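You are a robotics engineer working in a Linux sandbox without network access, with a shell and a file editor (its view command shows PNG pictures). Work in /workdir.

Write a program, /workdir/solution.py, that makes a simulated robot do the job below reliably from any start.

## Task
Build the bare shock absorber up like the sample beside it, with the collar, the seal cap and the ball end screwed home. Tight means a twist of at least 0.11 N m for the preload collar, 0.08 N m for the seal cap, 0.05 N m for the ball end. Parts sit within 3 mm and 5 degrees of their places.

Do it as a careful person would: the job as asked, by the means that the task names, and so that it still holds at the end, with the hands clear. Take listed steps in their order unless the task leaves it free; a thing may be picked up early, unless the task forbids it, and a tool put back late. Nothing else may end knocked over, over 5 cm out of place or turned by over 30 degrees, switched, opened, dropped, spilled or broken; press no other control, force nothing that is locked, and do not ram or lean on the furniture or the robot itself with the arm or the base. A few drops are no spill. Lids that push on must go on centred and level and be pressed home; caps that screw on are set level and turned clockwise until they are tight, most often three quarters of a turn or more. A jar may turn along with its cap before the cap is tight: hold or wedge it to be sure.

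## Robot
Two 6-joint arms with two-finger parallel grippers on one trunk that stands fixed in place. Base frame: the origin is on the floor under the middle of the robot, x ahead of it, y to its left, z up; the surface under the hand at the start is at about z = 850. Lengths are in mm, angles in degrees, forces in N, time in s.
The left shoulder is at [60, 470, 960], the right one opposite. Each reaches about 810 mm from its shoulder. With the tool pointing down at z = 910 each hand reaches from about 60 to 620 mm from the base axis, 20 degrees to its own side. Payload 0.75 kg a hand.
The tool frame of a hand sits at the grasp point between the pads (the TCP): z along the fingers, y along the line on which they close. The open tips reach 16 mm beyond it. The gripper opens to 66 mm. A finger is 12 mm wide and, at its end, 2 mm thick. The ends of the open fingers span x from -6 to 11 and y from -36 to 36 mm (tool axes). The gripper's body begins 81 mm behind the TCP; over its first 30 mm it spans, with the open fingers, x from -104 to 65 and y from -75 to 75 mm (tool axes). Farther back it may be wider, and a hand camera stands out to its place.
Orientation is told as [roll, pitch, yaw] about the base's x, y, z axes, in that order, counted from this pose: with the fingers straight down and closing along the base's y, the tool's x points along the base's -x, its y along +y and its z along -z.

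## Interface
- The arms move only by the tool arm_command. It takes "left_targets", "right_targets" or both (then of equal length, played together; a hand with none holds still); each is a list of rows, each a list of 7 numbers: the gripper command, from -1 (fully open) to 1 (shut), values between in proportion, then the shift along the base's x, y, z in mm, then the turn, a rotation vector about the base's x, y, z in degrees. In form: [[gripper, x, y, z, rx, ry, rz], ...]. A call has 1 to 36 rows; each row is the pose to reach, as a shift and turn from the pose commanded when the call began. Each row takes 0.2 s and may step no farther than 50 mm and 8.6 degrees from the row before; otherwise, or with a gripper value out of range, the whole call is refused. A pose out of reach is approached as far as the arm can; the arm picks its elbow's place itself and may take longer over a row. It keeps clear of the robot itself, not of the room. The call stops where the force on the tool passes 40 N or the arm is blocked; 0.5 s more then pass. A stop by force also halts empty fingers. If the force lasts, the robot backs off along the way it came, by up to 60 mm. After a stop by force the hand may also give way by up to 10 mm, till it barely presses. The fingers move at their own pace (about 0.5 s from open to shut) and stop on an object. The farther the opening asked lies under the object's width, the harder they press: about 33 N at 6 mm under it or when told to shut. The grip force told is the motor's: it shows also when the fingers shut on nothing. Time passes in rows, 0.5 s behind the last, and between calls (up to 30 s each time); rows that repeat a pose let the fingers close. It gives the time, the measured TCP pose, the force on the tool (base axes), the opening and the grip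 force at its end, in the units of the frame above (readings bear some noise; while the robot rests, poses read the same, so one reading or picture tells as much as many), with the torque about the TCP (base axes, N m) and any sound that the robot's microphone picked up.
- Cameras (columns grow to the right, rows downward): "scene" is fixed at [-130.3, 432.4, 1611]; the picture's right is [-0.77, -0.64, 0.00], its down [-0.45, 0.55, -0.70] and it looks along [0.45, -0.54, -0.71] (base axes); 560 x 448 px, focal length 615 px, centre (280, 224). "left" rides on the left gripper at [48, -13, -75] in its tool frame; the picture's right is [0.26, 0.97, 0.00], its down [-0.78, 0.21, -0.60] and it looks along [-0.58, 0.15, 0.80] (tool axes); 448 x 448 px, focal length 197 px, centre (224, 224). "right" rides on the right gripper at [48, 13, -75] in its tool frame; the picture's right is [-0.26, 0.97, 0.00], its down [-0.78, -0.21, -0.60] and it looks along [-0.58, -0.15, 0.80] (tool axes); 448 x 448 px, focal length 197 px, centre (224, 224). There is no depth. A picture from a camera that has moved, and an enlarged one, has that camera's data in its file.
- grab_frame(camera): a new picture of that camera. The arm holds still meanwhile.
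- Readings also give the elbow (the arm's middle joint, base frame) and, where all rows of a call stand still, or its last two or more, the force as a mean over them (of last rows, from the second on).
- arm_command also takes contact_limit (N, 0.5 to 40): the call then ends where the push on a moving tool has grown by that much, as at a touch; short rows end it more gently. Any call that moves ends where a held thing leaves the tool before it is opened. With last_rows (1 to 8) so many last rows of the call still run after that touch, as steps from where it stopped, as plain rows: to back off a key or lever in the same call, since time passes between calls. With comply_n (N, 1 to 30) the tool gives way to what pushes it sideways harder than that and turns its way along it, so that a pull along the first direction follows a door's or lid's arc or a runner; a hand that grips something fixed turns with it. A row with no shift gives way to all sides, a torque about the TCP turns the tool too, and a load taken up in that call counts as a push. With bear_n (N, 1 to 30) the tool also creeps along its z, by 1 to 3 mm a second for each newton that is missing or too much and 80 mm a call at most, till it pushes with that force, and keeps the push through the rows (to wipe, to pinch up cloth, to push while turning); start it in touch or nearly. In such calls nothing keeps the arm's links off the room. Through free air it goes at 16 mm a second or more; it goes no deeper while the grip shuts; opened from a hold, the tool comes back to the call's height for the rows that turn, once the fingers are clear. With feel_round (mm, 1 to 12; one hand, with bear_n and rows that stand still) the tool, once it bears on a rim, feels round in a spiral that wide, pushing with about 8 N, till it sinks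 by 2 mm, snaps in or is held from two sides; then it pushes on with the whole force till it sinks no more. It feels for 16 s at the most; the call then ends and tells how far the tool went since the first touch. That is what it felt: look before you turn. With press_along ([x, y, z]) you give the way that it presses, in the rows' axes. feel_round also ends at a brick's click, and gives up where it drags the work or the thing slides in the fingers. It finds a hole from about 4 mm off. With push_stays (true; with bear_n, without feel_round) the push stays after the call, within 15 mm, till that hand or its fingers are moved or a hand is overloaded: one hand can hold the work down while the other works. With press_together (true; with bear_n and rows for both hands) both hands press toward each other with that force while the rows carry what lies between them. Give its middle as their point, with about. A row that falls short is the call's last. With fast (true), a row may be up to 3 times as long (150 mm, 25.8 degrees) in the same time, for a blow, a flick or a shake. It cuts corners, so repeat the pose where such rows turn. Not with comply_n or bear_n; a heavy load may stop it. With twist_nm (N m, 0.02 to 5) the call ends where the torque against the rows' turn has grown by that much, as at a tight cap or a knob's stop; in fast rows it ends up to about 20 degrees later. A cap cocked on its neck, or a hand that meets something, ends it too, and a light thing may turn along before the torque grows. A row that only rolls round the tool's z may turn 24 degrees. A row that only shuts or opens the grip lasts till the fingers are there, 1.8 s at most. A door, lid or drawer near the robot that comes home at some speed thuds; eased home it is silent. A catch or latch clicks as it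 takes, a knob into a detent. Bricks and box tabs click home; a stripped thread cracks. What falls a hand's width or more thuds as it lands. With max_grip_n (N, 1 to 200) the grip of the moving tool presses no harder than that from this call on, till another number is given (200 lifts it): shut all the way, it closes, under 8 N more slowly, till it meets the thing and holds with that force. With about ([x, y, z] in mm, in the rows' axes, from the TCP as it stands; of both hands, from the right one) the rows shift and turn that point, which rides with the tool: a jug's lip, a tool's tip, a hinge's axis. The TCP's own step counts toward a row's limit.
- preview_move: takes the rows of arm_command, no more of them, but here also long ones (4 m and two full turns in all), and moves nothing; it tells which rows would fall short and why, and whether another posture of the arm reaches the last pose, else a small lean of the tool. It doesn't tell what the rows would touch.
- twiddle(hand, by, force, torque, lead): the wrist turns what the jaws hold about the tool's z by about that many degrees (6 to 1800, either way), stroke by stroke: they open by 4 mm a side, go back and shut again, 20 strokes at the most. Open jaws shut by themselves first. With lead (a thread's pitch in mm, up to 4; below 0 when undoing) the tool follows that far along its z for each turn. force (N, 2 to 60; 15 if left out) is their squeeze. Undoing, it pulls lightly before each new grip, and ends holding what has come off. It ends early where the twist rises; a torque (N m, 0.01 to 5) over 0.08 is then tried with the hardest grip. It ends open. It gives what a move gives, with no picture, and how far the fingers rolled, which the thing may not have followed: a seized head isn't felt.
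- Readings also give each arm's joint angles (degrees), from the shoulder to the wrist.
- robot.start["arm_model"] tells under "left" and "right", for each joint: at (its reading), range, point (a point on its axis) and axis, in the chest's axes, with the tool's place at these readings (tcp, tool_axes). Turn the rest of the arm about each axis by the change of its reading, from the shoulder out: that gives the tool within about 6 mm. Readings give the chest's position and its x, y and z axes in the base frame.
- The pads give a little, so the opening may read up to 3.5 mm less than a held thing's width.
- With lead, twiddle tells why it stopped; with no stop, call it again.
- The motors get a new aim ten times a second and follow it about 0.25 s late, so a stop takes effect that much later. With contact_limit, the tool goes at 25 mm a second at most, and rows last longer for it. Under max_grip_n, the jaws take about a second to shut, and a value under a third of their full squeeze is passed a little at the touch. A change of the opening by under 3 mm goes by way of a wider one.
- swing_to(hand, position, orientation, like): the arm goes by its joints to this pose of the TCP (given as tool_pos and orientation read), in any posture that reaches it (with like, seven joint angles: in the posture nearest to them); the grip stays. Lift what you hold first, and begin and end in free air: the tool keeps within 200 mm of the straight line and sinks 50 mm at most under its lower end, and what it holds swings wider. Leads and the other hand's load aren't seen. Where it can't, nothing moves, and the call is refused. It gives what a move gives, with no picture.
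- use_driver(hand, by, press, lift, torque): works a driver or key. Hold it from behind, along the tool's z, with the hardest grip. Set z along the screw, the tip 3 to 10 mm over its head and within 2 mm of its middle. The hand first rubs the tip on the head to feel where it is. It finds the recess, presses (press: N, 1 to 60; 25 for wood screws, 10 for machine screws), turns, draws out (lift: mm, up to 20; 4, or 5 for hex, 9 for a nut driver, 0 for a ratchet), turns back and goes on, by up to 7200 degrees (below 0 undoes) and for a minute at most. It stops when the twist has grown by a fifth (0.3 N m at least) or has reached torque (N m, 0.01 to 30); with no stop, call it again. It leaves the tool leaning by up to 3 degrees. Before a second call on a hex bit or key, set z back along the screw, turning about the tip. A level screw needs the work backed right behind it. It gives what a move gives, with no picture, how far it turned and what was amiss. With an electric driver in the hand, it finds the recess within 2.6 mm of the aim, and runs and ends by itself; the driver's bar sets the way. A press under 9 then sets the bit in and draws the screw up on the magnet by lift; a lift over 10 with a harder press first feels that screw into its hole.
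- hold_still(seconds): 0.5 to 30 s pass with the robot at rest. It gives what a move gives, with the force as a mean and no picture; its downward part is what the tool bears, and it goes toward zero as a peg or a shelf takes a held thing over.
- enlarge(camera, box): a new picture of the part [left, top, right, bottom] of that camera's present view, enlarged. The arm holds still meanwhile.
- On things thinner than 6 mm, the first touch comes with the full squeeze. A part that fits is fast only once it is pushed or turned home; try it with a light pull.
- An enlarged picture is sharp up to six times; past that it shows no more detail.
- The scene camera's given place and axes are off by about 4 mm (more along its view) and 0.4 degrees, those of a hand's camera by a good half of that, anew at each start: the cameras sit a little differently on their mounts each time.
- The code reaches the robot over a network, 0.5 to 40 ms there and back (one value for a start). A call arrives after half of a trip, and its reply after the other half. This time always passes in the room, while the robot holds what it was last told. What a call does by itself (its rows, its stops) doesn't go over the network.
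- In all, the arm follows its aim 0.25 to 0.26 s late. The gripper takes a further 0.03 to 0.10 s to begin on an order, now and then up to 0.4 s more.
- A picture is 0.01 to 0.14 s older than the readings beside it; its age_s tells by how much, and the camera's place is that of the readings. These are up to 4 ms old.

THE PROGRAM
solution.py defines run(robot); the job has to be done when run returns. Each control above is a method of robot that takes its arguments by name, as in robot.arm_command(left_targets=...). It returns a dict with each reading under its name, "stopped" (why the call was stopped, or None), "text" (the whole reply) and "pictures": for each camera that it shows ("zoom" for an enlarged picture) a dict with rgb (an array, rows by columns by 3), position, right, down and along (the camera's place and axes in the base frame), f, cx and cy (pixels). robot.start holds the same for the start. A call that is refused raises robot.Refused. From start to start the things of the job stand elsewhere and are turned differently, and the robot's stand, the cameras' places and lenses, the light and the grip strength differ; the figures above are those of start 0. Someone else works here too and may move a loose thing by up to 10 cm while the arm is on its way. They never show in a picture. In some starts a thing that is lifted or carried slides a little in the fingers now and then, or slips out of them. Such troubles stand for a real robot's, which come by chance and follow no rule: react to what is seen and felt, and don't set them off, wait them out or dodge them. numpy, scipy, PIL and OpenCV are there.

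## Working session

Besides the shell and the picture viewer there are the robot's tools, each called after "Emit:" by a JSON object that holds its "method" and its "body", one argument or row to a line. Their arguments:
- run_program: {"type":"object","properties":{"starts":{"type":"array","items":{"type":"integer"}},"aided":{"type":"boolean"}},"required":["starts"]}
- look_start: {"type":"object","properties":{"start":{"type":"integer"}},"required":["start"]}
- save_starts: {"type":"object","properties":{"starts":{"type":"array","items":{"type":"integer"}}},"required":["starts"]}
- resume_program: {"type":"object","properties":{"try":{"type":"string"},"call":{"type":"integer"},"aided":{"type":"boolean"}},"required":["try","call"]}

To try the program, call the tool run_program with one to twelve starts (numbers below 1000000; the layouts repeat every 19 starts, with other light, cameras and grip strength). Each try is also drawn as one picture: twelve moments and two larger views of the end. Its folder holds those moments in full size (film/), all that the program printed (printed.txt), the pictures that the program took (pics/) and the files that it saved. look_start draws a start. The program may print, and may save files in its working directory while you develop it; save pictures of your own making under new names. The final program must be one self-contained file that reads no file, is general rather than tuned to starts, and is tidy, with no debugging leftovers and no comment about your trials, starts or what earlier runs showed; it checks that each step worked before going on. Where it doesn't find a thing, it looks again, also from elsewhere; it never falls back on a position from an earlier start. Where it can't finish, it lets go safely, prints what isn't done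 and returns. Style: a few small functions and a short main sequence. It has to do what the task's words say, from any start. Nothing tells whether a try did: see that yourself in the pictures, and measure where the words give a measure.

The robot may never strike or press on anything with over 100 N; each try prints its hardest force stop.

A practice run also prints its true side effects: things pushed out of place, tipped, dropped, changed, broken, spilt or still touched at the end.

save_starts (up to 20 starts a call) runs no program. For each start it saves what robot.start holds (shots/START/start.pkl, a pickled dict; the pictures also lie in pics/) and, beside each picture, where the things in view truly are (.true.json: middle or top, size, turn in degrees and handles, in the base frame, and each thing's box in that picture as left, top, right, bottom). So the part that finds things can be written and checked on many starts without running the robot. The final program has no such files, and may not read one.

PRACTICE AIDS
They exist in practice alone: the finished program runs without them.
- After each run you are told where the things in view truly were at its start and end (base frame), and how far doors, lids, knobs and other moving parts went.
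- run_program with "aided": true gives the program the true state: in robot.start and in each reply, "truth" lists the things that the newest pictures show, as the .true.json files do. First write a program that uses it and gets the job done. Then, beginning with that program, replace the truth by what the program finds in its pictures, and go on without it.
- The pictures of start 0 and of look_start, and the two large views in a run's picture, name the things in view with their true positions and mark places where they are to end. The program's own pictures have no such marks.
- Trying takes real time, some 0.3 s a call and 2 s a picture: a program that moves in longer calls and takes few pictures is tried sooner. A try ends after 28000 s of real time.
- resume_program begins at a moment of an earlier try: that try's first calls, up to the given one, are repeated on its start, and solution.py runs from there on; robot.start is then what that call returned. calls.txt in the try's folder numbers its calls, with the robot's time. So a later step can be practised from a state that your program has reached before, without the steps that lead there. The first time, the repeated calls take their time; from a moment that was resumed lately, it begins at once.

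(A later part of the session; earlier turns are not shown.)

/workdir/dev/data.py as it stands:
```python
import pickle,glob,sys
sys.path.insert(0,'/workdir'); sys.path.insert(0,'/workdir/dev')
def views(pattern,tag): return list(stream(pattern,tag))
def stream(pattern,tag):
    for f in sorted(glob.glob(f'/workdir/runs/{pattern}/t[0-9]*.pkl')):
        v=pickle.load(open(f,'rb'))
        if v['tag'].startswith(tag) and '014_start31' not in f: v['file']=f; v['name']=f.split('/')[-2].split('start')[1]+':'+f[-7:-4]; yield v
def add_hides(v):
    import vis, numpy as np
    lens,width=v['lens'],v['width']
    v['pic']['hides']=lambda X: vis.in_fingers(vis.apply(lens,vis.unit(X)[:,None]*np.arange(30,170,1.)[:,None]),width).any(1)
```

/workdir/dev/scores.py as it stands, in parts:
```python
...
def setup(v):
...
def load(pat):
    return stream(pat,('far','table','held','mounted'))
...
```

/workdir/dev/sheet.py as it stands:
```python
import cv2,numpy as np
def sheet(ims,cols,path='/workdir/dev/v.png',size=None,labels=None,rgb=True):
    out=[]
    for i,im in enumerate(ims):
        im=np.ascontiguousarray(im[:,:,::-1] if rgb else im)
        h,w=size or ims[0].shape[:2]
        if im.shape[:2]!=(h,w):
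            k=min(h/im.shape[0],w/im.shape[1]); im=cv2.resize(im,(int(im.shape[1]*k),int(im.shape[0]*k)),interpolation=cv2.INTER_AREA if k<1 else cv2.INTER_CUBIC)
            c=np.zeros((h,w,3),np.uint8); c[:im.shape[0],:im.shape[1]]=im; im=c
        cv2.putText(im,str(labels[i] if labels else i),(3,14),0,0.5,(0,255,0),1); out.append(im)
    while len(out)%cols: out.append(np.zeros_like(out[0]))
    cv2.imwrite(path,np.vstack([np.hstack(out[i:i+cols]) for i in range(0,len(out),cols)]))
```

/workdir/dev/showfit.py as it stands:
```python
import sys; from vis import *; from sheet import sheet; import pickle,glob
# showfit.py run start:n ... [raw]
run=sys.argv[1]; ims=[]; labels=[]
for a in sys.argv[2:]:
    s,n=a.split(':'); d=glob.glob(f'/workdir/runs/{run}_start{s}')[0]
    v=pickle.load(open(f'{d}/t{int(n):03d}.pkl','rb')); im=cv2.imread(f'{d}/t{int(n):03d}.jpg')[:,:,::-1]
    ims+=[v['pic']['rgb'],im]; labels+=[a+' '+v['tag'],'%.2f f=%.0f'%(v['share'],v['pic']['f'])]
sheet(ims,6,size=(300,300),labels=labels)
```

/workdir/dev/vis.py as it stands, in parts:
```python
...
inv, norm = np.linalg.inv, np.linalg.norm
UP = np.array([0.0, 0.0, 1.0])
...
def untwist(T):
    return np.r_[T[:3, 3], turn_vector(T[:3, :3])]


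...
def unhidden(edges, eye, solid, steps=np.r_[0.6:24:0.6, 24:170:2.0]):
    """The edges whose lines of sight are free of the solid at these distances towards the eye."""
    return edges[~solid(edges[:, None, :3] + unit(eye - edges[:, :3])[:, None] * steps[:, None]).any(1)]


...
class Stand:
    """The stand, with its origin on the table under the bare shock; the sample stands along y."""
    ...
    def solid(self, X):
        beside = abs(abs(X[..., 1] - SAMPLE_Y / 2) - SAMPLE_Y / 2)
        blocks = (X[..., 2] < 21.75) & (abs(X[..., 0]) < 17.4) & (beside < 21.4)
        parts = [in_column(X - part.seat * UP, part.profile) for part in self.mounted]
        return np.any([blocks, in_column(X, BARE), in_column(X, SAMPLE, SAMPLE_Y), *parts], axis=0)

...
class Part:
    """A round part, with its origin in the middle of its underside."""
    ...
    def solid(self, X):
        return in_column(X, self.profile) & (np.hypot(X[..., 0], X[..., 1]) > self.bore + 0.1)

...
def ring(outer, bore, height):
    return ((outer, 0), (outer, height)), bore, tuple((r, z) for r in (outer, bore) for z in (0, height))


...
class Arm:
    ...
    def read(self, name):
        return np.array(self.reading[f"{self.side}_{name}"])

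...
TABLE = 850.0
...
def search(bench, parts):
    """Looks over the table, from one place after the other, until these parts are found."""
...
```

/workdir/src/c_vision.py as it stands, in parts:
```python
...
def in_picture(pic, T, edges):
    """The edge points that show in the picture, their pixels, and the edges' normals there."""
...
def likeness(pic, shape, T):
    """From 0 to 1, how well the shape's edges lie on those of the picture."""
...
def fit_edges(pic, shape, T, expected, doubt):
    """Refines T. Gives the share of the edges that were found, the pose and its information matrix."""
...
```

```bash
cd /workdir/dev && python3 - <<'E'
from scores import *
from sheet import sheet
ims=[];lab=[]
for kind in('table','held','mounted'):
  n=0
  for v in stream('022*',(kind+' preload',)):
    k,part,shape,true,cam,off=setup(v); n+=1
    if n not in (1,6): continue
    im=v['pic']['rgb'].copy()
    for u,w in in_picture(v['pic'],v['T'],shape(inv(v['T'])[:3,3]))[1]: im[int(w):int(w)+2,int(u):int(u)+2]=(0,255,0)
    ims.append(im); lab.append(v['name']+' '+kind)
sheet(ims,3,size=(600,600),labels=lab)
E
ls; cat fitparts.py | head -50
```

```text
accept.py
accept2.py
an1.py
an2.py
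an3.py
base.py
cal.pkl
col.py
data.py
drift.py
e1.py
e2.py
ed.py
fingmask.py
fit2.py
fit3.py
fit4.py
fitfing.py
fitgen.py
fitparts.py
fitstand.py
fric.py
geo.py
kin.py
kin_data.pkl
layouts.py
light.py
m1.py
m_left_0.png
m_left_1.png
m_right_0.png
m_right_1.png
m_scene_0.png
m_scene_1.png
mont.py
plan_test.py
rough.json
rough.py
sag.py
scores.py
screws.py
settles.py
settles2.py
settles3.py
settles4.py
sheet.py
show.py
showfit.py
slides.py
stand.pkl
test_find.py
test_held.py
test_stand.py
trk.py
v.png
v1.png
v2.png
vis.py
zfit.py
import sys; sys.path.insert(0,'/workdir/dev'); sys.path.insert(0,'/workdir')
from data import *; from sheet import sheet
from solution import *
def add_hides(v):
    lens,width=v['lens'],v['width']
    def hides(X):
        rays=unit(X)[:,None]*np.minimum(np.arange(30,190,1.5),norm(X,axis=1)[:,None]-1)[...,None]
        return in_fingers(apply(lens,rays),width).any(1)
    v['pic']['hides']=hides
def vis(E,eye,solid):
    steps=np.r_[0.6:30:0.6][:,None]
    return ~solid(E[:,None,:3]+unit(eye-E[:,:3])[:,None]*steps).any(1)
def joint_fit(views,model,P,free,widths,psig=2.):
    T0=[v['T0'] for v in views]; P0=dict(P)
    for it,w in enumerate(widths):
        rows=[];rs=[];sc=[]; n=len(free)+6*len(views); counts=[]
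        for k,v in enumerate(views):
            T=v['T']; eye=inv(T)[:3,3]; pic=v['pic']
            E,ok=model(P,eye); uv=project(pic,apply(T,E[:,:3])); ok=ok&((uv>4)&(uv<444)).all(1)&~pic['hides'](apply(T,E[:,:3]))
            X,uv,nn=in_picture(pic,T,E[ok]); C=apply(T,X); width=max(1.8,w*pic['f']/np.median(C[:,2]))
            off,stg=nearest_edges(pic,uv,nn,width); good=stg>3
            g=(np.c_[nn,-(nn*C[:,:2]).sum(1)/C[:,2]]*pic['f']/C[:,2:])@T[:3,:3]; A=np.zeros((len(X),n))
            A[:,len(free)+6*k:len(free)+6*k+6]=np.c_[g,np.cross(X,g)*np.pi/180]
            for j,key in enumerate(free): A[:,j]=((model({**P,key:P[key]+.001},eye)[0][ok,:3]-X)*g).sum(1)/.001
            rows.append(A[good]);rs.append(off[good]);sc.append(np.full(good.sum(),.3*width)); counts.append(len(X))
        A=np.vstack(rows);r=np.concatenate(rs);sc=np.concatenate(sc); x=np.zeros(n)
        pr=1/np.r_[[psig]*len(free),np.concatenate([v['sigma'] for v in views])]**2; back=np.r_[[P0[k]-P[k] for k in free],np.concatenate([untwist(inv(v['T'])@t) for v,t in zip(views,T0)])]
        for _ in range(8):
            W=1/(1+((r-A@x)/sc)**2)**2/(4*sc)**2; x=np.linalg.solve(A.T@(A*W[:,None])+np.diag(pr),A.T@(W*r)+pr*back)
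        for j,key in enumerate(free): P[key]+=x[j]
        for k,v in enumerate(views): v['T']=v['T']@twist(x[len(free)+6*k:len(free)+6*k+6])
    res=np.split(abs(r-A@x)/sc<1.1,np.cumsum([len(a) for a in rs])[:-1]); shares=np.array([a.sum()/c for a,c in zip(res,counts)])
    D=np.array([untwist(inv(t)@v['T']) for v,t in zip(views,T0)])
    print('n',len(views),'share',np.percentile(shares,[0,25,50,100]).round(2),'dz',D[:,2].mean().round(2),{k:round(float(v),2) for k,v in P.items()})
    return shares
def load(name,model,P,search=True):
    V=views('014*','far '+name)+(views('013*','table '+name) if name not in('ball end','shock spring') else []); out=[]
    for v in V:
        add_hides(v); E,ok=model(P,inv(v['T'])[:3,3])
        if len(in_picture(v['pic'],v['T'],E[ok])[0])<0.97*ok.sum(): continue
        v['T0']=v['T'].copy(); v['sigma']=np.array([3,3,.5,.15,.15,.5]); out.append(v)
        if search: v['T']=grid(v,model,P)[0]
    return out
def grid(v,model,P):
    T,pic=v['T0'],v['pic']; E,ok=model(P,inv(T)[:3,3]); X,uv,nn=in_picture(pic,T,E[ok]); bins=np.round(np.arctan2(nn[:,1],nn[:,0])/np.pi*12).astype(int)%12
    G=np.array([[x,y,0] for x in np.arange(-5,5,.25) for y in np.arange(-5,5,.25)]); uv=np.clip(project(pic,apply(T,X[None]+G[:,None])).astype(int)+1,0,449)
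    c=np.minimum(edge_distances(pic)[bins,uv[...,1],uv[...,0]]/3,1).mean(1); return T@pose(G[c.argmin()]),c.min()
def lathe(profile,rims):
    def model(P,eye):
        val=lambda a:P[a] if isinstance(a,str) else a
```

View /workdir/dev/v.png

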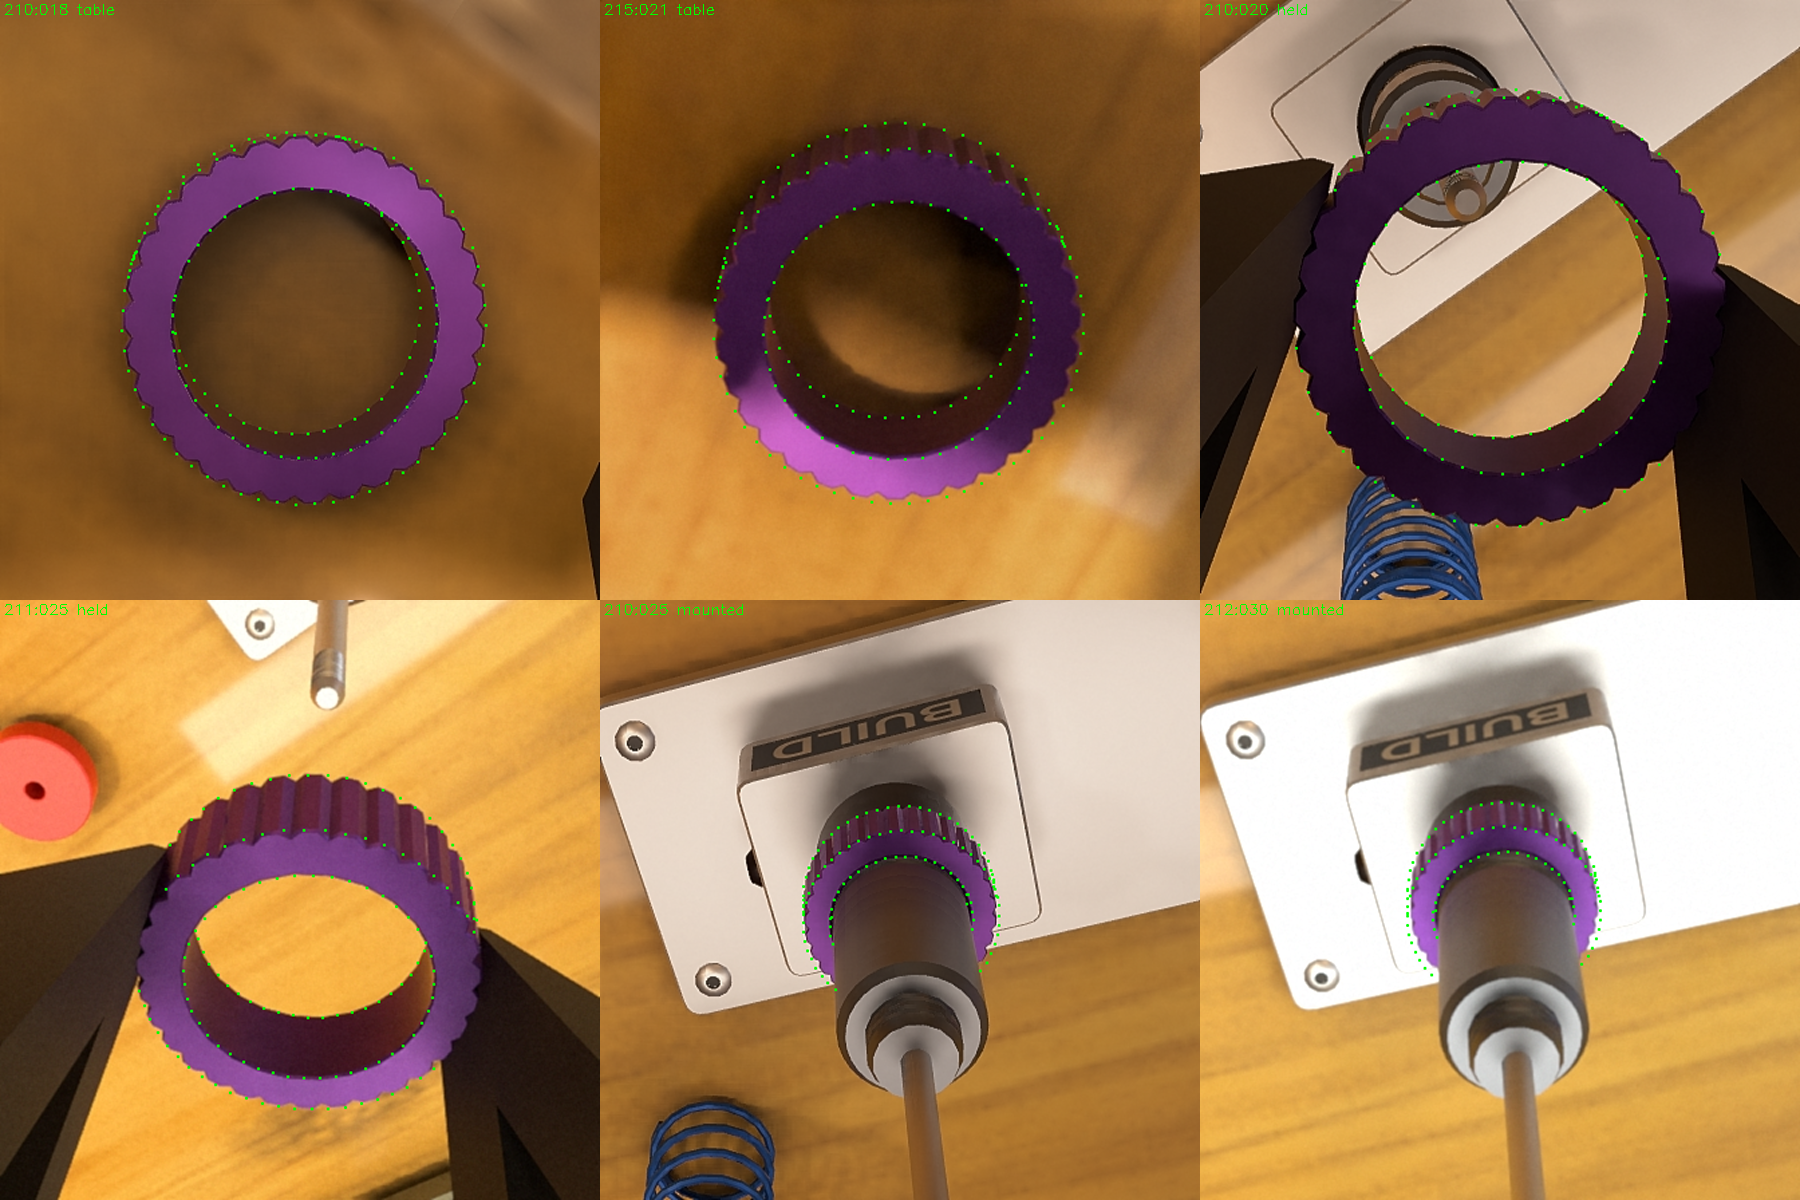

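```bash
cd /workdir/dev && cat > colfit.py <<'E'
from scores import *
V=[]
for v in stream('022*',('table preload','held preload','mounted preload')):
    kind,part,shape,true,cam,off=setup(v)
    if true and (kind!='held' or v['doubt'][0]<2): V.append((v,kind,cam))
print(len(V))
for o,b,h in eval(sys.argv[1]):
    p=Part("c","purple",*ring(o,b,h),34.2,5.3); R=collections.defaultdict(list)
    for v,kind,cam in V:
        if kind=='mounted':
            m=Stand(); z=(cam@v['guesses'][0])[2,3]-TABLE
            sh=lambda eye:unhidden(p.shape(eye),eye,lambda X:m.solid(X+z*UP)); d=v['doubt']
        else: sh=p.shape; d=(2,2,2.5,.2,.2,.1) if kind=='table' else v['doubt']
        s,T,H=fit_edges(v['pic'],sh,v['T'],v['guesses'][0],np.array(d))
        s,T,H=fit_edges(v['pic'],sh,T,v['guesses'][0],np.array(d))
        z=(cam@T)[2,3]-850
        if kind=='held': z=untwist(inv(v['guesses'][0])@T)[2]
        if kind=='mounted':
            z-=34.2
            if v['truth']['preload collar']['centre'][2]>890: kind='unscrewed'
        R[kind].append((s,z,likeness(v['pic'],sh,T)))
    print(o,b,h,' | '.join('%s sh %.2f like %.2f z %.2f±%.2f'%(k[:5],np.mean(r,0)[0],np.mean(r,0)[2],np.mean(r,0)[1],np.std(r,0)[1]) for k,r in R.items()))
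E
python3 colfit.py '[(14.8,10.8,9),(14.6,10.8,9),(14.6,10.7,9),(14.5,10.7,9),(14.5,10.6,9),(14.4,10.6,9),(14.6,10.7,9.3),(14.6,10.7,8.7),(14.7,10.7,9)]'
```

```text
60
14.8 10.8 9 table sh 0.69 like 0.78 z -1.60±0.71 | held sh 0.70 like 0.84 z -0.17±0.86 | unscr sh 0.38 like 0.00 z 3.55±0.58 | mount sh 0.38 like 0.00 z 1.12±0.33
14.6 10.8 9 table sh 0.67 like 0.79 z -0.42±0.74 | held sh 0.70 like 0.84 z 0.67±0.84 | unscr sh 0.54 like 0.00 z 2.96±0.29 | mount sh 0.56 like 0.00 z 0.25±0.43
14.6 10.7 9 table sh 0.68 like 0.79 z -0.21±0.68 | held sh 0.68 like 0.84 z 0.77±0.78 | unscr sh 0.55 like 0.00 z 2.84±0.42 | mount sh 0.53 like 0.00 z 0.37±0.57
14.5 10.7 9 table sh 0.66 like 0.79 z 0.38±0.66 | held sh 0.69 like 0.84 z 1.13±0.82 | unscr sh 0.63 like 0.00 z 2.99±0.22 | mount sh 0.62 like 0.00 z 0.10±0.20
14.5 10.6 9 table sh 0.69 like 0.78 z 0.50±0.69 | held sh 0.69 like 0.84 z 1.39±0.75 | unscr sh 0.58 like 0.00 z 2.97±0.41 | mount sh 0.56 like 0.00 z 0.30±0.52
14.4 10.6 9 table sh 0.66 like 0.79 z 1.11±0.64 | held sh 0.69 like 0.84 z 1.71±0.78 | unscr sh 0.54 like 0.00 z 2.88±0.28 | mount sh 0.55 like 0.00 z 0.15±0.35
14.6 10.7 9.3 table sh 0.64 like 0.78 z -0.46±0.72 | held sh 0.69 like 0.84 z 0.62±0.73 | unscr sh 0.50 like 0.00 z 3.07±0.64 | mount sh 0.50 like 0.00 z 0.58±0.38
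14.6 10.7 8.7 table sh 0.71 like 0.79 z -0.00±0.71 | held sh 0.68 like 0.84 z 1.02±0.82 | unscr sh 0.60 like 0.00 z 3.03±0.26 | mount sh 0.59 like 0.00 z 0.36±0.57
14.7 10.7 9 table sh 0.66 like 0.78 z -0.75±0.58 | held sh 0.70 like 0.84 z 0.43±0.78 | unscr sh 0.42 like 0.00 z 3.38±0.62 | mount sh 0.44 like 0.00 z 1.00±0.33
```

```bash
cd /workdir && for s in 211 212 223 226; do grep -B2 'does not show under' runs/022_start$s/log.txt | cut -c1-170 | head -2; done; grep -B6 'bump stop does not show' runs/022_start215/log.txt | cut -c1-170 | grep like | head -3; for s in 214 226; do grep -B6 'put_on : .* does not go down' runs/022_start$s/log.txt | cut -c1-190; done; echo; grep -h -c 'touch to' runs/022_start*/log.txt | xargs; python3 - <<'E'
import glob,re
for f in sorted(glob.glob('/workdir/runs/022*/log.txt')):
    out=[]
    for l in open(f):
        if ' PUT ON ' in l: out.append('| '+l.split('PUT ON ')[1].split(' call')[0][-4:])
        if ' PUT DOWN ' in l: out.append('| down')
        m=re.search(r'touch to ([-\d.]+).*part \[(.*?)\]',l)
        if m:
            x,y,z=map(float,m[2].split()); out.append('%.0f%+.0f(%.1f)'%(float(m[1]),z-float(m[1]),(x*x+y*y)**.5))
    print(f[-11:-8],' '.join(out))
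E
```

```text
 317.8  [44] table seal cap share 0.16 off [ 7.53 -5.94  0.15  0.   -0.   -0.  ] doubt [3.  3.  0.4 0.2 0.2 0.1]
 317.8     like 0.07 colour 0.00 NO [356.89 368.81 850.15] spin -0 true [377.0, 341.0, 856.0] yaw 39.0 tilt 0 age 0
 592.7  [75] table spring cup share 0.06 off [ 0.2  0.2  0.   0.  -0.  -0. ] doubt [3.  3.  0.4 0.2 0.2 0.1]
 592.7     like 0.00 colour 0.00 NO [299.71 340.32 850.  ] spin 0 true [247.0, 369.0, 856.0] yaw -34.0 tilt 0 age 0
 318.5  [34] table spacer ring share 0.05 off [ 0.84 -0.42  0.02 -0.    0.    0.  ] doubt [3.  3.  0.4 0.2 0.2 0.1]
 318.5     like 0.00 colour 0.25 NO [362.97 208.89 850.02] spin -0 true [441.0, 233.0, 854.0] yaw -5.0 tilt 1 age 0
 111.4  [22] table preload collar share 0.01 off [ 0.35 -0.51  0.   -0.   -0.   -0.  ] doubt [3.  3.  0.4 0.2 0.2 0.1]
 111.4     like 0.00 colour 0.00 NO [ 408.55 -158.24  850.  ] spin 0 true [400.0, -220.0, 855.0] yaw -61.0 tilt 1 age 0
 580.4     like 0.14 colour 0.12 NO [ 316.88  120.91 1017.38] spin -62 true [320.0, 111.0, 1023.0] yaw 27.0 tilt 14 age 0
 580.4     like 0.35 colour 0.00 NO [ 310.44  131.65 1011.25] spin -62 true [320.0, 111.0, 1023.0] yaw 27.0 tilt 14 age 0
 584.6     like 0.11 colour 0.12 NO [ 323.98  127.07 1020.54] spin -61 true [327.0, 117.0, 1026.0] yaw 28.0 tilt 16 age 0
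 774.8     like 0.80 colour 1.00 ok [424.34  27.33 985.08] spin -50 true [429.0, 32.0, 998.0] yaw -49.0 tilt 0 age 0
 774.8     grip [ 5.67 -0.13 20.87] [-17.16   0.33 -54.67] l tips [  7.36  -1.31 139.77] tilt 16.2 F [ 10. -11.   3.] w 10.1 g 33.1 part [  4.28   2.21 135.52]
 791.6   settled [ 0.23  0.17 -0.86]
 793.7   touch to 125.9 l tips [  1.01  -4.9  139.  ] tilt 18.2 F [0. 0. 7.] w 10.1 g 32.5 part [ -1.91  -1.44 134.59]
 798.1   touch to 123.9 l tips [  1.63  -5.61 139.24] tilt 18.5 F [  7. -10.   7.] w 10.1 g 33.4 part [ -1.29  -2.19 134.81]
 803.9   touch to 121.9 l tips [  1.67  -5.73 139.26] tilt 18.6 F [  7. -10.   6.] w 10.1 g 32.9 part [ -1.24  -2.3  134.82]
 803.9 TROUBLE in put_on : the ball end does not go down
 621.9     grip [ 2.6  -0.45 19.3 ] [ -8.63   6.08 -56.32] r tips [  2.06   0.12 139.07] tilt 8.8 F [ 7. 12.  3.] w 12.9 g 32.5 part [  0.76  -1.94 137.49]
 624.8   settled [0.47 0.12 0.29]
 627.1   touch to 122.9 r tips [  1.9    1.69 131.7 ] tilt 11.6 F [ 7. 10.  4.] w 12.2 g 33.6 part [  0.57  -0.28 130.04]
 630.7   touch to 90.5 r tips [  2.42   2.69 114.58] tilt 13.2 F [ 1.  0. 18.] w 12.2 g 32.9 part [  1.12   0.76 112.85]
 635.7   touch to 88.5 r tips [  2.01   2.74 104.29] tilt 12.5 F [-5. -7.  5.] w 12.2 g 33.0 part [  0.69   0.8  102.59]
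 640.1   touch to 86.5 r tips [ 2.15  2.37 99.87] tilt 12.2 F [-5. -7.  2.] w 12.2 g 32.9 part [ 0.82  0.42 98.18]
 640.1 TROUBLE in put_on : the bump stop does not go down

14 11 16 15 19 17 15 14 15 2 8 23
210 | llar 69-2(0.9) 47-3(1.2) | ring 69+0(0.1) 47-0(0.7) |  cap 123-3(0.6) 82+1(0.6) | stop 123-1(0.2) 90+1(0.1) | ring 80-1(0.4) 50+2(0.6) |  cup 123-2(0.9) 110+2(0.6) |  end 126+1(0.7) 126+1(0.7)
211 | llar 69-1(1.4) 47-1(1.4) | ring 69-4(0.4) 47-4(0.3) |  cap |  cap | down -0+0(92.0) |  cap 123+2(1.3) 82+2(0.4) | stop 123+1(0.6) 90+2(0.6) | ring 80+8(2.3) 50+4(2.0)
212 | llar 69-1(1.3) 47-1(1.4) | ring 69+0(0.3) 47-0(0.7) |  cap 123+3(2.2) 82+10(2.9) 80+7(2.7) 78+5(2.3) | stop 123-1(0.8) 90+2(0.6) | ring 80-1(1.5) 50+2(0.7) |  cup 123-2(0.3) 110+1(0.7) |  end 126+0(0.5) 126+0(0.5)
213 | llar 69-2(0.5) 47-2(0.7) | ring 69+1(0.8) 47+2(1.1) |  cap |  cap |  cap | down -0+2(120.1) |  cap 123-2(0.2) 82+2(0.9) | stop 123-0(0.7) 90+1(0.7) | ring 80+6(3.8) 50+2(0.4) |  cup 123-2(1.6) 110+2(0.7) |  end 126+1(1.0) 126+1(1.1)
214 | llar 69+0(1.1) 47+0(1.1) | ring 69-1(0.3) 47-3(0.6) |  cap 123+1(0.9) 82+3(1.0) | stop 123+11(2.0) 121+5(0.3) 90+7(0.4) 88+4(0.3) | ring 80-3(0.6) 50+2(0.7) |  cup 123-3(0.8) 110+2(0.4) |  end 126+9(2.4) 124+11(2.5) 122+13(2.6) |  end 126+2(0.2) 126+2(0.2)
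215 | llar 69+2(0.4) 47-0(1.0) | ring 69-3(0.4) 47-2(0.2) |  cap |  cap |  cap | down -0-0(132.2) |  cap 123-0(0.2) 82+1(0.2) | stop | stop | stop | down -0+1(124.3) | stop 123+9(1.3) 121+3(1.1) 90+1(1.2) | ring 80+1(1.3) 50+2(1.6) |  cup 123+2(0.9) 110+2(1.1) |  end 126+1(0.3) 126+1(0.3)
216 | llar 69+2(1.5) 47+1(1.4) | ring 69-1(0.6) 47-0(1.1) |  cap 123+2(0.9) 82+1(0.5) | stop 123+0(0.6) 90+4(0.2) 88+5(0.3) | ring 80-1(1.8) 50+5(0.6) 48+5(0.6) | down -0-1(170.7) |  cup 123-1(0.7) 110+2(0.7) |  end |  end |  end | down
217 | llar 69-0(0.5) 47-3(0.5) | ring 69-2(0.5) 47-2(0.2) |  cap 123-1(0.3) 82+3(0.5) | stop 123+0(0.3) 90+1(0.3) | ring 80+1(0.8) 50+3(0.8) |  cup 123-1(0.8) 110+2(0.8) |  end 126+2(0.1) 126+2(0.1)
218 | llar 69+3(0.4) 47+3(0.7) | ring 69-3(0.3) 47-1(0.3) |  cap 123-0(0.1) 82+4(0.2) | stop 123+2(0.2) 90+5(0.4) 88+3(0.3) | ring 80-1(0.9) 50+2(0.3) |  cup 123-2(0.9) 110+2(0.6) |  end 126+1(0.4) 126+3(0.8)
219 | llar 69-2(1.0) 47-0(1.0)
223 | llar 69+3(0.7) 47-1(0.5) | ring 69+2(0.7) 47-1(1.0) |  cap 123+3(3.1) 82+37(6.4) 80+9(6.3) 78+10(6.7)
226 | llar 69+2(0.9) 47+4(1.0) | ring 69-0(0.8) 47-0(1.0) |  cap 123+1(0.5) 82+5(0.6) 80+3(1.0) | stop 123+7(0.6) 90+22(1.4) 88+14(1.1) 86+12(0.9) | stop 123-2(0.8) 90+4(1.6) | ring 80+7(2.1) 50+11(3.5) 48+2(2.1) |  cup 123+9(0.9) 121+6(0.8) 110+10(0.4) 108+8(0.2) 106+6(0.4) |  end 126+1(0.9) 126+1(0.9)
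```

```bash
cd /workdir && f=runs/022_start215/log.txt; n=$(grep -n 'TAKE bump' $f | head -1 | cut -d: -f1); sed -n "$n,+22p" $f | grep -v -E 'likely|far ' | cut -c1-200; grep -E 'bump stop share' runs/022_start215/log.txt runs/022_start226/log.txt | grep -E 'held|table' | cut -c1-120
```

```text
 532.7 TAKE bump stop call 385
 532.7 GRASP bump stop left yaw -150 lean 16 direct True
 537.4   open 66 l tips [ 87.41  -7.79 200.82] tilt 0.1 F [-8.  6. -4.] w 65.9 g 0.0
 537.4 SCAN left [441. 124. 850.]
 537.4     like 0.74 colour 1.00 ok [439.66 124.39 849.9 ] spin 0 true [436.0, 125.0, 855.0] yaw -42.0 tilt 0 age 0
 537.4     like 0.40 colour 0.92 NO [530.49 206.05 850.01] spin 179 true [250.0, 98.0, 864.0] yaw -26.0 tilt 0 age 0
 537.4     like 0.45 colour 1.00 NO [534.48 186.55 849.99] spin 46 true [250.0, 98.0, 864.0] yaw -26.0 tilt 0 age 0
 551.5  [74] table bump stop share 0.78 off [-1.01  0.3  -0.3  -0.02  0.03 -0.  ] doubt [3.  3.  0.4 0.2 0.2 0.1]
 551.5     like 0.78 colour 0.88 ok [438.66 124.69 849.7 ] spin -0 true [436.0, 125.0, 855.0] yaw -42.0 tilt 0 age 0
 574.2   settled [-0.9  -0.29  0.54]
 575.3   open 0 l tips [ 97.94 -18.41   1.52] tilt 7.7 F [-3.  2.  2.] w 13.3 g 19.9
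 575.3 PUT ON bump stop call 418
 580.4  [75] stand share 0.82 off [ 0.01 -0.05  0.06  0.02  0.02 -0.01] doubt [4.  4.  4.  0.8 0.8 0.8]
 580.4  [76] held bump stop share 0.19 off [ 0.68  0.18  0.44 -0.9   0.86  0.  ] doubt [1.5  0.7  1.5  1.5  2.   0.03]
 580.4     like 0.14 colour 0.12 NO [ 316.88  120.91 1017.38] spin -62 true [320.0, 111.0, 1023.0] yaw 27.0 tilt 14 age 0
 580.4  [77] held bump stop share 0.26 off [-11.82  -0.26  -5.74  -0.09   5.34  -0.  ] doubt [ 4.    1.    4.    2.   10.    0.03]
 580.4     like 0.35 colour 0.00 NO [ 310.44  131.65 1011.25] spin -62 true [320.0, 111.0, 1023.0] yaw 27.0 tilt 14 age 0
 580.4 TROUBLE in see_held : the bump stop does not show between the fingers
runs/022_start215/log.txt: 551.5  [74] table bump stop share 0.78 off [-1.01  0.3  -0.3  -0.02  0.03 -0.  ] doubt [3.  3
runs/022_start215/log.txt: 580.4  [76] held bump stop share 0.19 off [ 0.68  0.18  0.44 -0.9   0.86  0.  ] doubt [1.5  0
runs/022_start215/log.txt: 580.4  [77] held bump stop share 0.26 off [-11.82  -0.26  -5.74  -0.09   5.34  -0.  ] doubt [
runs/022_start215/log.txt: 584.6  [79] held bump stop share 0.19 off [ 0.92  0.34  0.56  0.02 -0.27 -0.  ] doubt [1.5  0
runs/022_start215/log.txt: 584.6  [80] held bump stop share 0.37 off [10.93 -0.66  1.48  1.13  7.38  0.01] doubt [ 4.   
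runs/022_start215/log.txt: 589.0  [82] held bump stop share 0.21 off [ 0.42 -0.14 -0.34 -0.    0.07  0.  ] doubt [1.5  0
runs/022_start215/log.txt: 589.0  [83] held bump stop share 0.31 off [ 11.16  -0.26   5.06   0.2  -10.13   0.01] doubt [
runs/022_start215/log.txt: 625.5  [88] table bump stop share 0.82 off [ 0.6  -0.47 -0.25 -0.03  0.04  0.  ] doubt [3.  3
runs/022_start215/log.txt: 635.3  [90] held bump stop share 0.83 off [-0.42  0.32  0.46 -1.68 -0.09  0.  ] doubt [1.5  0
runs/022_start215/log.txt: 635.3  [91] held bump stop share 0.83 off [-0.48  0.27  0.55 -1.93 -0.15 -0.  ] doubt [ 4.   
runs/022_start215/log.txt: 638.6  [92] held bump stop share 0.83 off [-0.06 -0.08  0.09 -0.36  0.01  0.  ] doubt [1.5  0
runs/022_start215/log.txt: 638.6  [93] held bump stop share 0.82 off [-0.03 -0.07  0.04 -0.33  0.03 -0.  ] doubt [ 4.   
runs/022_start226/log.txt: 609.3  [65] table bump stop share 0.87 off [ 1.1  -1.66 -0.31  0.01 -0.01 -0.  ] doubt [3.  3
runs/022_start226/log.txt: 618.7  [67] held bump stop share 0.57 off [ 0.55  0.18  0.54 -1.    0.05  0.  ] doubt [1.5  0
runs/022_start226/log.txt: 618.7  [68] held bump stop share 0.70 off [-0.29 -0.07  1.47 -3.62  0.64 -0.  ] doubt [ 4.   
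runs/022_start226/log.txt: 621.9  [69] held bump stop share 0.89 off [-0.02 -0.39  0.08 -2.24 -0.23 -0.  ] doubt [1.5  0
runs/022_start226/log.txt: 621.9  [70] held bump stop share 0.90 off [-0.04 -0.44  0.11 -2.53 -0.19 -0.  ] doubt [ 4.   
runs/022_start226/log.txt: 642.8  [72] held bump stop share 0.79 off [ 0.08 -0.26  0.22  2.45  0.98  0.  ] doubt [1.5  0
runs/022_start226/log.txt: 642.8  [73] held bump stop share 0.85 off [-0.02 -0.07  0.34  3.44  1.05  0.  ] doubt [ 4.   
runs/022_start226/log.txt: 646.0  [74] held bump stop share 0.87 off [-0.14  0.25  0.13  1.35  0.1  -0.  ] doubt [1.5  0
runs/022_start226/log.txt: 646.0  [75] held bump stop share 0.87 off [-0.14  0.29  0.15  1.51  0.01 -0.  ] doubt [ 4.   
```

```bash
cd /workdir/dev && python3 showfit.py 022 215:74 215:77 215:90 226:67 226:69 226:74; python3 - <<'E'
import pickle,numpy as np
np.set_printoptions(precision=2,suppress=True,linewidth=250)
P=pickle.load(open('../runs/022_start215/plays.pkl','rb'))
for p in P:
    if 548<p['clock']<575: print('%.1f'%p['clock'],p['n'],'q',p['q'].round(1),'want-q',p['want']-p['q'],'sag',p['sag0'],'miss',(p['J'][:3]@(p['want']-p['q'])).round(1))
E
grep -E 'STAND' ../runs/022_start215/log.txt
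```

```text
549.7 24 q [  50.5   28.3   56.4  -17.1   90.7 -100.2] want-q [-0.06  0.   -0.81  0.17  0.67 -0.01] sag [ 0.18 -0.99 -0.51 -0.14 -0.33  0.36] miss [-0.1  0.1  4. ]
551.5 4 q [ 50.7  31.9  76.8 -18.3  68.  -92.8] want-q [-0.23 -0.01 -0.28  0.29 -0.2  -0.45] sag [ 0.18 -0.99 -0.51 -0.13  0.14  0.35] miss [ 1.9 -0.7  1.3]
553.1 2 q [ 50.6  33.6  78.9 -18.8  64.3 -91.5] want-q [-0.13 -0.15 -0.15  0.31 -0.1  -0.47] sag [-0.05 -0.99 -0.51  0.   -0.06  0.35] miss [ 0.8 -0.8  1.8]
554.1 1 q [ 50.4  33.6  79.9 -18.7  62.9 -91.5] want-q [ 0.11  0.32 -0.73  0.1   0.47 -0.19] sag [-0.18 -0.99 -0.51  0.15 -0.16  0.35] miss [ 0.4 -2.1  0.8]
555.0 1 q [ 50.4  33.6  79.9 -18.6  62.8 -91.6] want-q [ 0.05  0.01 -0.03  0.15 -0.46  0.1 ] sag [-0.18 -0.67 -0.51  0.25  0.11  0.17] miss [ 0.3 -2.  -0. ]
556.0 1 q [ 50.2  33.6  79.9 -18.2  62.7 -91.7] want-q [ 0.16 -0.01  0.09 -0.15 -0.43  0.1 ] sag [-0.18 -0.67 -0.51  0.4  -0.35  0.17] miss [-0.1 -1.7 -0.2]
556.9 1 q [ 50.1  33.6  79.8 -18.   62.6 -91.7] want-q [ 0.09 -0.    0.07  0.09 -0.23 -0.  ] sag [-0.18 -0.67 -0.51  0.4  -0.78  0.17] miss [-0.6 -1.1 -0.4]
557.9 1 q [ 50.   33.6  79.8 -17.8  62.5 -91.7] want-q [ 0.08  0.03 -0.02  0.13 -0.1   0.  ] sag [-0.18 -0.67 -0.51  0.49 -1.01  0.17] miss [-0.6 -1.1 -0.3]
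558.8 1 q [ 49.7  33.5  79.8 -17.1  62.4 -91.8] want-q [ 0.28  0.07  0.01 -0.34  0.12  0.1 ] sag [-0.18 -0.67 -0.51  0.62 -1.11  0.17] miss [-1.2 -0.7 -0.4]
559.8 1 q [ 49.7  33.5  79.8 -17.   62.2 -91.8] want-q [ 0.02  0.02 -0.04  0.27  0.17  0.  ] sag [-0.02 -0.67 -0.51  0.44 -1.11  0.17] miss [-1.  -0.2 -0.2]
560.7 1 q [ 49.4  33.4  79.9 -16.3  62.1 -92. ] want-q [ 0.28  0.08 -0.02 -0.36  0.09  0.2 ] sag [-0.02 -0.67 -0.51  0.71 -1.02  0.17] miss [-1.  -0.9 -0.4]
561.7 1 q [ 49.4  33.4  79.8 -16.2  62.1 -92. ] want-q [0.04 0.01 0.01 0.24 0.01 0.  ] sag [ 0.12 -0.67 -0.51  0.51 -0.94  0.17] miss [-0.9 -0.6 -0.3]
562.6 1 q [ 49.3  33.4  79.8 -16.   62.1 -92. ] want-q [ 0.08  0.    0.02  0.14  0.02 -0.  ] sag [ 0.12 -0.67 -0.51  0.75 -0.93  0.17] miss [-1.  -0.6 -0.3]
563.6 1 q [ 49.1  33.4  79.8 -15.5  62.1 -92. ] want-q [ 0.21  0.03  0.04 -0.14  0.01 -0.  ] sag [ 0.12 -0.67 -0.51  0.89 -0.91  0.17] miss [-1.2 -0.9 -0.4]
564.5 1 q [ 48.9  33.3  79.7 -14.9  62.1 -92. ] want-q [ 0.24  0.02  0.05 -0.17 -0.01  0.  ] sag [ 0.21 -0.67 -0.51  0.89 -0.9   0.17] miss [-1.2 -1.  -0.3]
565.5 1 q [ 48.7  33.3  79.7 -14.4  62.  -92. ] want-q [ 0.2   0.03  0.01 -0.04  0.09  0.  ] sag [ 0.34 -0.67 -0.51  0.88 -0.9   0.17] miss [-1.4 -0.9 -0.3]
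566.5 1 q [ 48.5  33.3  79.7 -14.   62.  -92. ] want-q [ 0.16  0.01  0.04  0.08  0.02 -0.  ] sag [ 0.45 -0.67 -0.51  0.88 -0.81  0.17] miss [-1.4 -1.  -0.3]
567.4 1 q [ 48.4  33.3  79.7 -13.6  61.9 -92. ] want-q [ 0.16  0.03 -0.01  0.13  0.08  0.  ] sag [ 0.51 -0.67 -0.51  0.96 -0.79  0.17] miss [-1.4 -1.  -0.3]
568.4 1 q [ 48.3  33.2  79.7 -13.4  61.9 -92. ] want-q [ 0.09  0.03 -0.01  0.32  0.02 -0.  ] sag [ 0.56 -0.67 -0.51  1.09 -0.71  0.17] miss [-1.4 -1.1 -0.5]
569.3 1 q [ 48.   33.2  79.7 -12.6  61.8 -92. ] want-q [ 0.3   0.06  0.02 -0.25  0.09  0.  ] sag [ 0.56 -0.67 -0.51  1.41 -0.68  0.17] miss [-1.5 -1.1 -0.4]
570.4 1 q [ 47.8  33.2  79.6 -12.1  61.8 -92. ] want-q [ 0.2   0.01  0.06  0.02 -0.03  0.  ] sag [ 0.75 -0.67 -0.51  1.32 -0.59  0.17] miss [-1.5 -1.2 -0.4]
571.3 1 q [ 47.4  33.1  79.6 -11.2  61.8 -92.3] want-q [ 0.38  0.06  0.02 -0.35  0.04  0.3 ] sag [ 0.85 -0.67 -0.51  1.35 -0.59  0.17] miss [-1.7 -1.5 -0.4]
572.3 1 q [ 47.4  33.1  79.6 -11.1  61.7 -92.2] want-q [ 0.02 -0.01  0.03  0.54  0.05 -0.1 ] sag [ 1.13 -0.67 -0.51  1.15 -0.59  0.17] miss [-1.6 -0.9 -0.3]
573.2 1 q [ 47.1  33.1  79.5 -10.4  61.7 -92.2] want-q [ 0.23  0.04  0.02 -0.09 -0.   -0.  ] sag [ 1.13 -0.67 -0.51  1.69 -0.53  0.17] miss [-1.3 -1.2 -0.4]
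574.2 1 q [ 47.   33.1  79.5  -9.7  61.7 -92.2] want-q [ 0.18  0.01  0.01 -0.2   0.01 -0.  ] sag [ 1.22 -0.67 -0.51  1.69 -0.53  0.17] miss [-0.7 -0.7 -0.1]
   6.4 STAND [327.93 130.15 850.    -0.    -0.    -0.44]
```

View /workdir/dev/v.png

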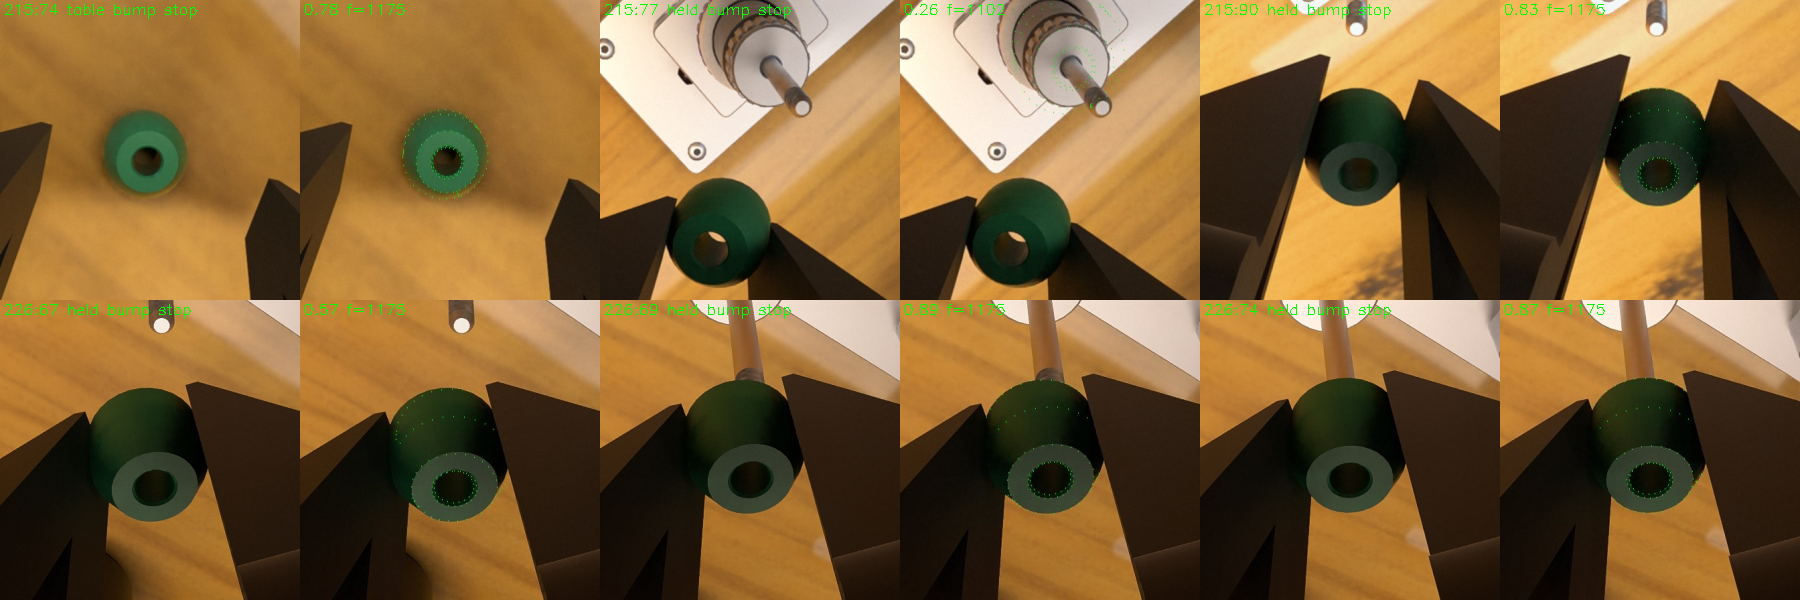

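```bash
cd /workdir/dev && grep -h END ../runs/022*/log.txt | awk '{print $1,$NF}' | xargs; python3 - <<'E'
import pickle,numpy as np,glob,collections
np.set_printoptions(precision=2,suppress=True,linewidth=250)
R=collections.defaultdict(list)
for f in sorted(glob.glob('../runs/022*/plays.pkl')):
    P=pickle.load(open(f,'rb')); S=collections.defaultdict(list)
    log=open(f.replace('plays.pkl','log.txt')).read().split('\n')
    marks=[(float(l.split()[0]),l.split()[1]+(l.split()[2] if l.split()[1]=='PUT' else '')) for l in log if len(l.split())>2 and l.split()[1] in('TAKE','PUT','SCREW')]
    for p in P:
        if p['settle']: S[p['settle']].append(p)
    for s in S.values():
        kind=[m for t,m in marks if t<=s[0]['clock']][-1]
        d=np.abs(np.array([p['sag0'] for p in s])-s[0]['sag0']).max(0)
        R[kind].append((len(s),*d))
        if d.max()>1.0 and '219' not in f: print(f[-13:-10],kind,'%.0f'%s[0]['clock'],len(s),d)
for k,r in R.items():
    r=np.array(r); print(k,len(r),'n',np.percentile(r[:,0],[50,90,99]),'\n  90%',np.percentile(r[:,1:],90,axis=0),'\n  98%',np.percentile(r[:,1:],98,axis=0))
E
```

```text
814.0 1407 963.8 1547 880.5 1519 854.2 1488 1201.0 1914 1003.6 1694 933.2 1492 913.6 1491 821.9 1427 907.6 1363 541.0 936 1197.5 1935
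211 TAKE 552 22 [0.08 0.62 0.95 0.2  1.07 0.03]
214 SCREW 458 8 [0.11 0.36 0.65 0.15 1.01 0.  ]
214 SCREW 837 3 [0.13 1.37 0.95 0.   0.89 0.  ]
214 SCREW 848 5 [0.24 0.24 0.23 0.07 1.18 0.  ]
215 TAKE 554 22 [1.4  0.32 0.   1.54 0.95 0.19]
216 PUTDOWN 813 28 [2.83 2.8  6.72 2.43 4.62 1.98]
217 PUTON 630 4 [0.15 1.18 0.   0.14 0.78 0.  ]
223 PUTON 123 13 [0.02 1.57 0.64 0.11 1.45 0.  ]
223 PUTON 355 11 [0.01 1.47 0.4  0.26 0.84 0.07]
226 PUTON 156 9 [0.02 1.71 0.64 0.22 0.48 0.13]
226 SCREW 200 4 [0.17 0.53 0.48 0.23 1.23 0.51]
226 TAKE 340 5 [0.   0.02 0.44 0.11 1.16 0.  ]
226 PUTON 353 7 [0.35 1.15 0.78 0.11 0.67 0.  ]
226 SCREW 469 2 [0.   1.07 0.52 0.   0.08 0.02]
226 SCREW 833 23 [0.   0.02 1.49 0.22 1.14 0.  ]
226 SCREW 890 3 [0.   1.08 0.29 0.   0.37 0.27]
226 SCREW 931 9 [0.1  0.   0.68 0.06 1.2  0.15]
226 SCREW 1109 10 [0.03 1.08 0.9  0.33 0.42 0.  ]
226 SCREW 1128 9 [0.   0.   0.62 0.19 1.14 0.  ]
TAKE 100 n [ 3.5 15.  22. ] 
  90% [1.07 1.74 0.59 1.67 2.35 0.25] 
  98% [1.83 1.85 1.05 2.3  2.65 0.52]
PUTON 71 n [ 4.  13.  22.2] 
  90% [0.15 0.38 0.51 0.31 0.65 0.1 ] 
  98% [0.22 1.53 0.71 0.38 0.82 0.16]
SCREW 256 n [2. 5. 9.] 
  90% [0.19 0.35 0.37 0.25 0.55 0.09] 
  98% [0.32 0.88 0.84 0.4  1.   0.27]
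PUTDOWN 6 n [ 2.   15.5  26.75] 
  90% [1.5  1.67 3.62 1.25 2.31 1.4 ] 
  98% [2.56 2.57 6.1  2.19 4.16 1.86]
```

```bash
cd /workdir/dev && python3 - <<'E'
import pickle,numpy as np,glob,collections
np.set_printoptions(precision=1,suppress=True,linewidth=250)
R=collections.defaultdict(list)
for f in sorted(glob.glob('../runs/022*/plays.pkl')):
    P=pickle.load(open(f,'rb')); S=collections.defaultdict(list)
    log=open(f.replace('plays.pkl','log.txt')).read().split('\n')
    marks=[(float(l.split()[0]),l.split()[1]+(l.split()[2] if l.split()[1]=='PUT' else '')) for l in log if len(l.split())>2 and l.split()[1] in('TAKE','PUT','SCREW')]
    for p in P:
        if p['settle']: S[p['settle']].append(p)
    for k,s in S.items():
        kind=[m for t,m in marks if t<=s[0]['clock']][-1]
        if '219' in f and s[0]['clock']>283: continue
        d=np.array([np.linalg.norm(p['J'][:3]@(p['sag0']-s[0]['sag0'])) for p in s])
        R[kind].append(d.max())
        if d.max()>5.5: print(f[-13:-10],kind,'%.0f'%s[0]['clock'],d)
for k,r in R.items(): print(k,len(r),np.percentile(r,[50,75,90,98]))
E
```

```text
211 TAKE 552 [0.  2.5 2.9 1.9 2.5 6.1 4.3 1.6 2.  4.  3.7 2.7 3.3 4.5 6.8 8.6 8.1 5.8 6.2 5.9 6.4 7.3]
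214 SCREW 837 [0.  9.8 8.8]
215 TAKE 554 [ 0.   3.3  3.1  3.4  4.   4.4  4.8  5.2  5.5  6.1  6.4  7.1  8.1  8.8  9.5 10.3 11.2 12.5 13.4 15.3 16.9 17.7]
215 TAKE 685 [0.  1.4 4.4 3.9 7.4 7.9 3.4 3.5]
216 TAKE 705 [0.  5.7 5.  4.5 4.  4.7]
216 PUTDOWN 813 [ 0.   5.1  5.5 19.9  4.1  8.1  4.3 17.5  9.4  7.4  4.8  5.9 17.2  6.1  5.5  6.7 10.  11.3 12.6 10.3 13.  16.1 16.   7.6  9.7 12.5 10.3  7.1]
217 PUTON 630 [ 0.   2.7  8.7 12. ]
218 SCREW 360 [0.  4.  5.5]
219 TAKE 270 [ 0.   1.6  2.6  2.7  2.7  2.8  3.4  4.4  5.8  7.   9.  11.2 14.6 17.4 24.6  6.5  8.3  7.9]
223 PUTON 123 [ 0.   6.9 11.3 18.6 19.1 18.8 18.9 19.7 20.2 19.7 19.5 19.5 19.7]
223 SCREW 158 [ 0.   6.   9.6  9.4  9.5  9.7  9.6 11.8]
223 SCREW 166 [0.  4.8 6.6 7. ]
223 PUTON 355 [ 0.   2.2  8.1 15.1 15.3 15.  14.7 16.  16.4 16.1 17. ]
226 PUTON 156 [ 0.   0.8  1.5 13.1 17.4 17.4 13.4 13.5 14.9]
226 SCREW 182 [0.  3.4 5.6 5. ]
226 SCREW 200 [0.  3.9 4.2 6.4]
226 PUTON 353 [ 0.   4.5  8.9 12.2 12.5  8.7  8.5]
226 SCREW 450 [0.  5.5 6.3 6.4 7.8 8. ]
226 SCREW 469 [0.  7.6]
226 SCREW 506 [0.  6.5 6.4]
226 SCREW 575 [0.  7.3]
226 TAKE 680 [0.  1.8 5.  8.1 9. ]
226 SCREW 833 [0.  2.2 2.3 2.2 2.7 2.7 0.9 0.9 2.7 2.7 3.4 7.5 7.8 7.5 4.8 4.5 4.5 4.6 4.5 4.5 4.5 4.5 5.1]
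226 SCREW 890 [0.  5.8 9.2]
226 SCREW 909 [0.  6.4 7.1 7.2 7.5]
226 SCREW 1109 [0.  3.8 7.2 7.3 6.  6.1 7.3 7.4 7.3 7.4]
TAKE 77 [ 1.3  2.5  4.8 13.2]
PUTON 71 [ 1.7  2.4  3.8 17.2]
SCREW 256 [1.3 2.5 3.9 7.6]
PUTDOWN 6 [ 2.   3.8 11.9 18.3]
```

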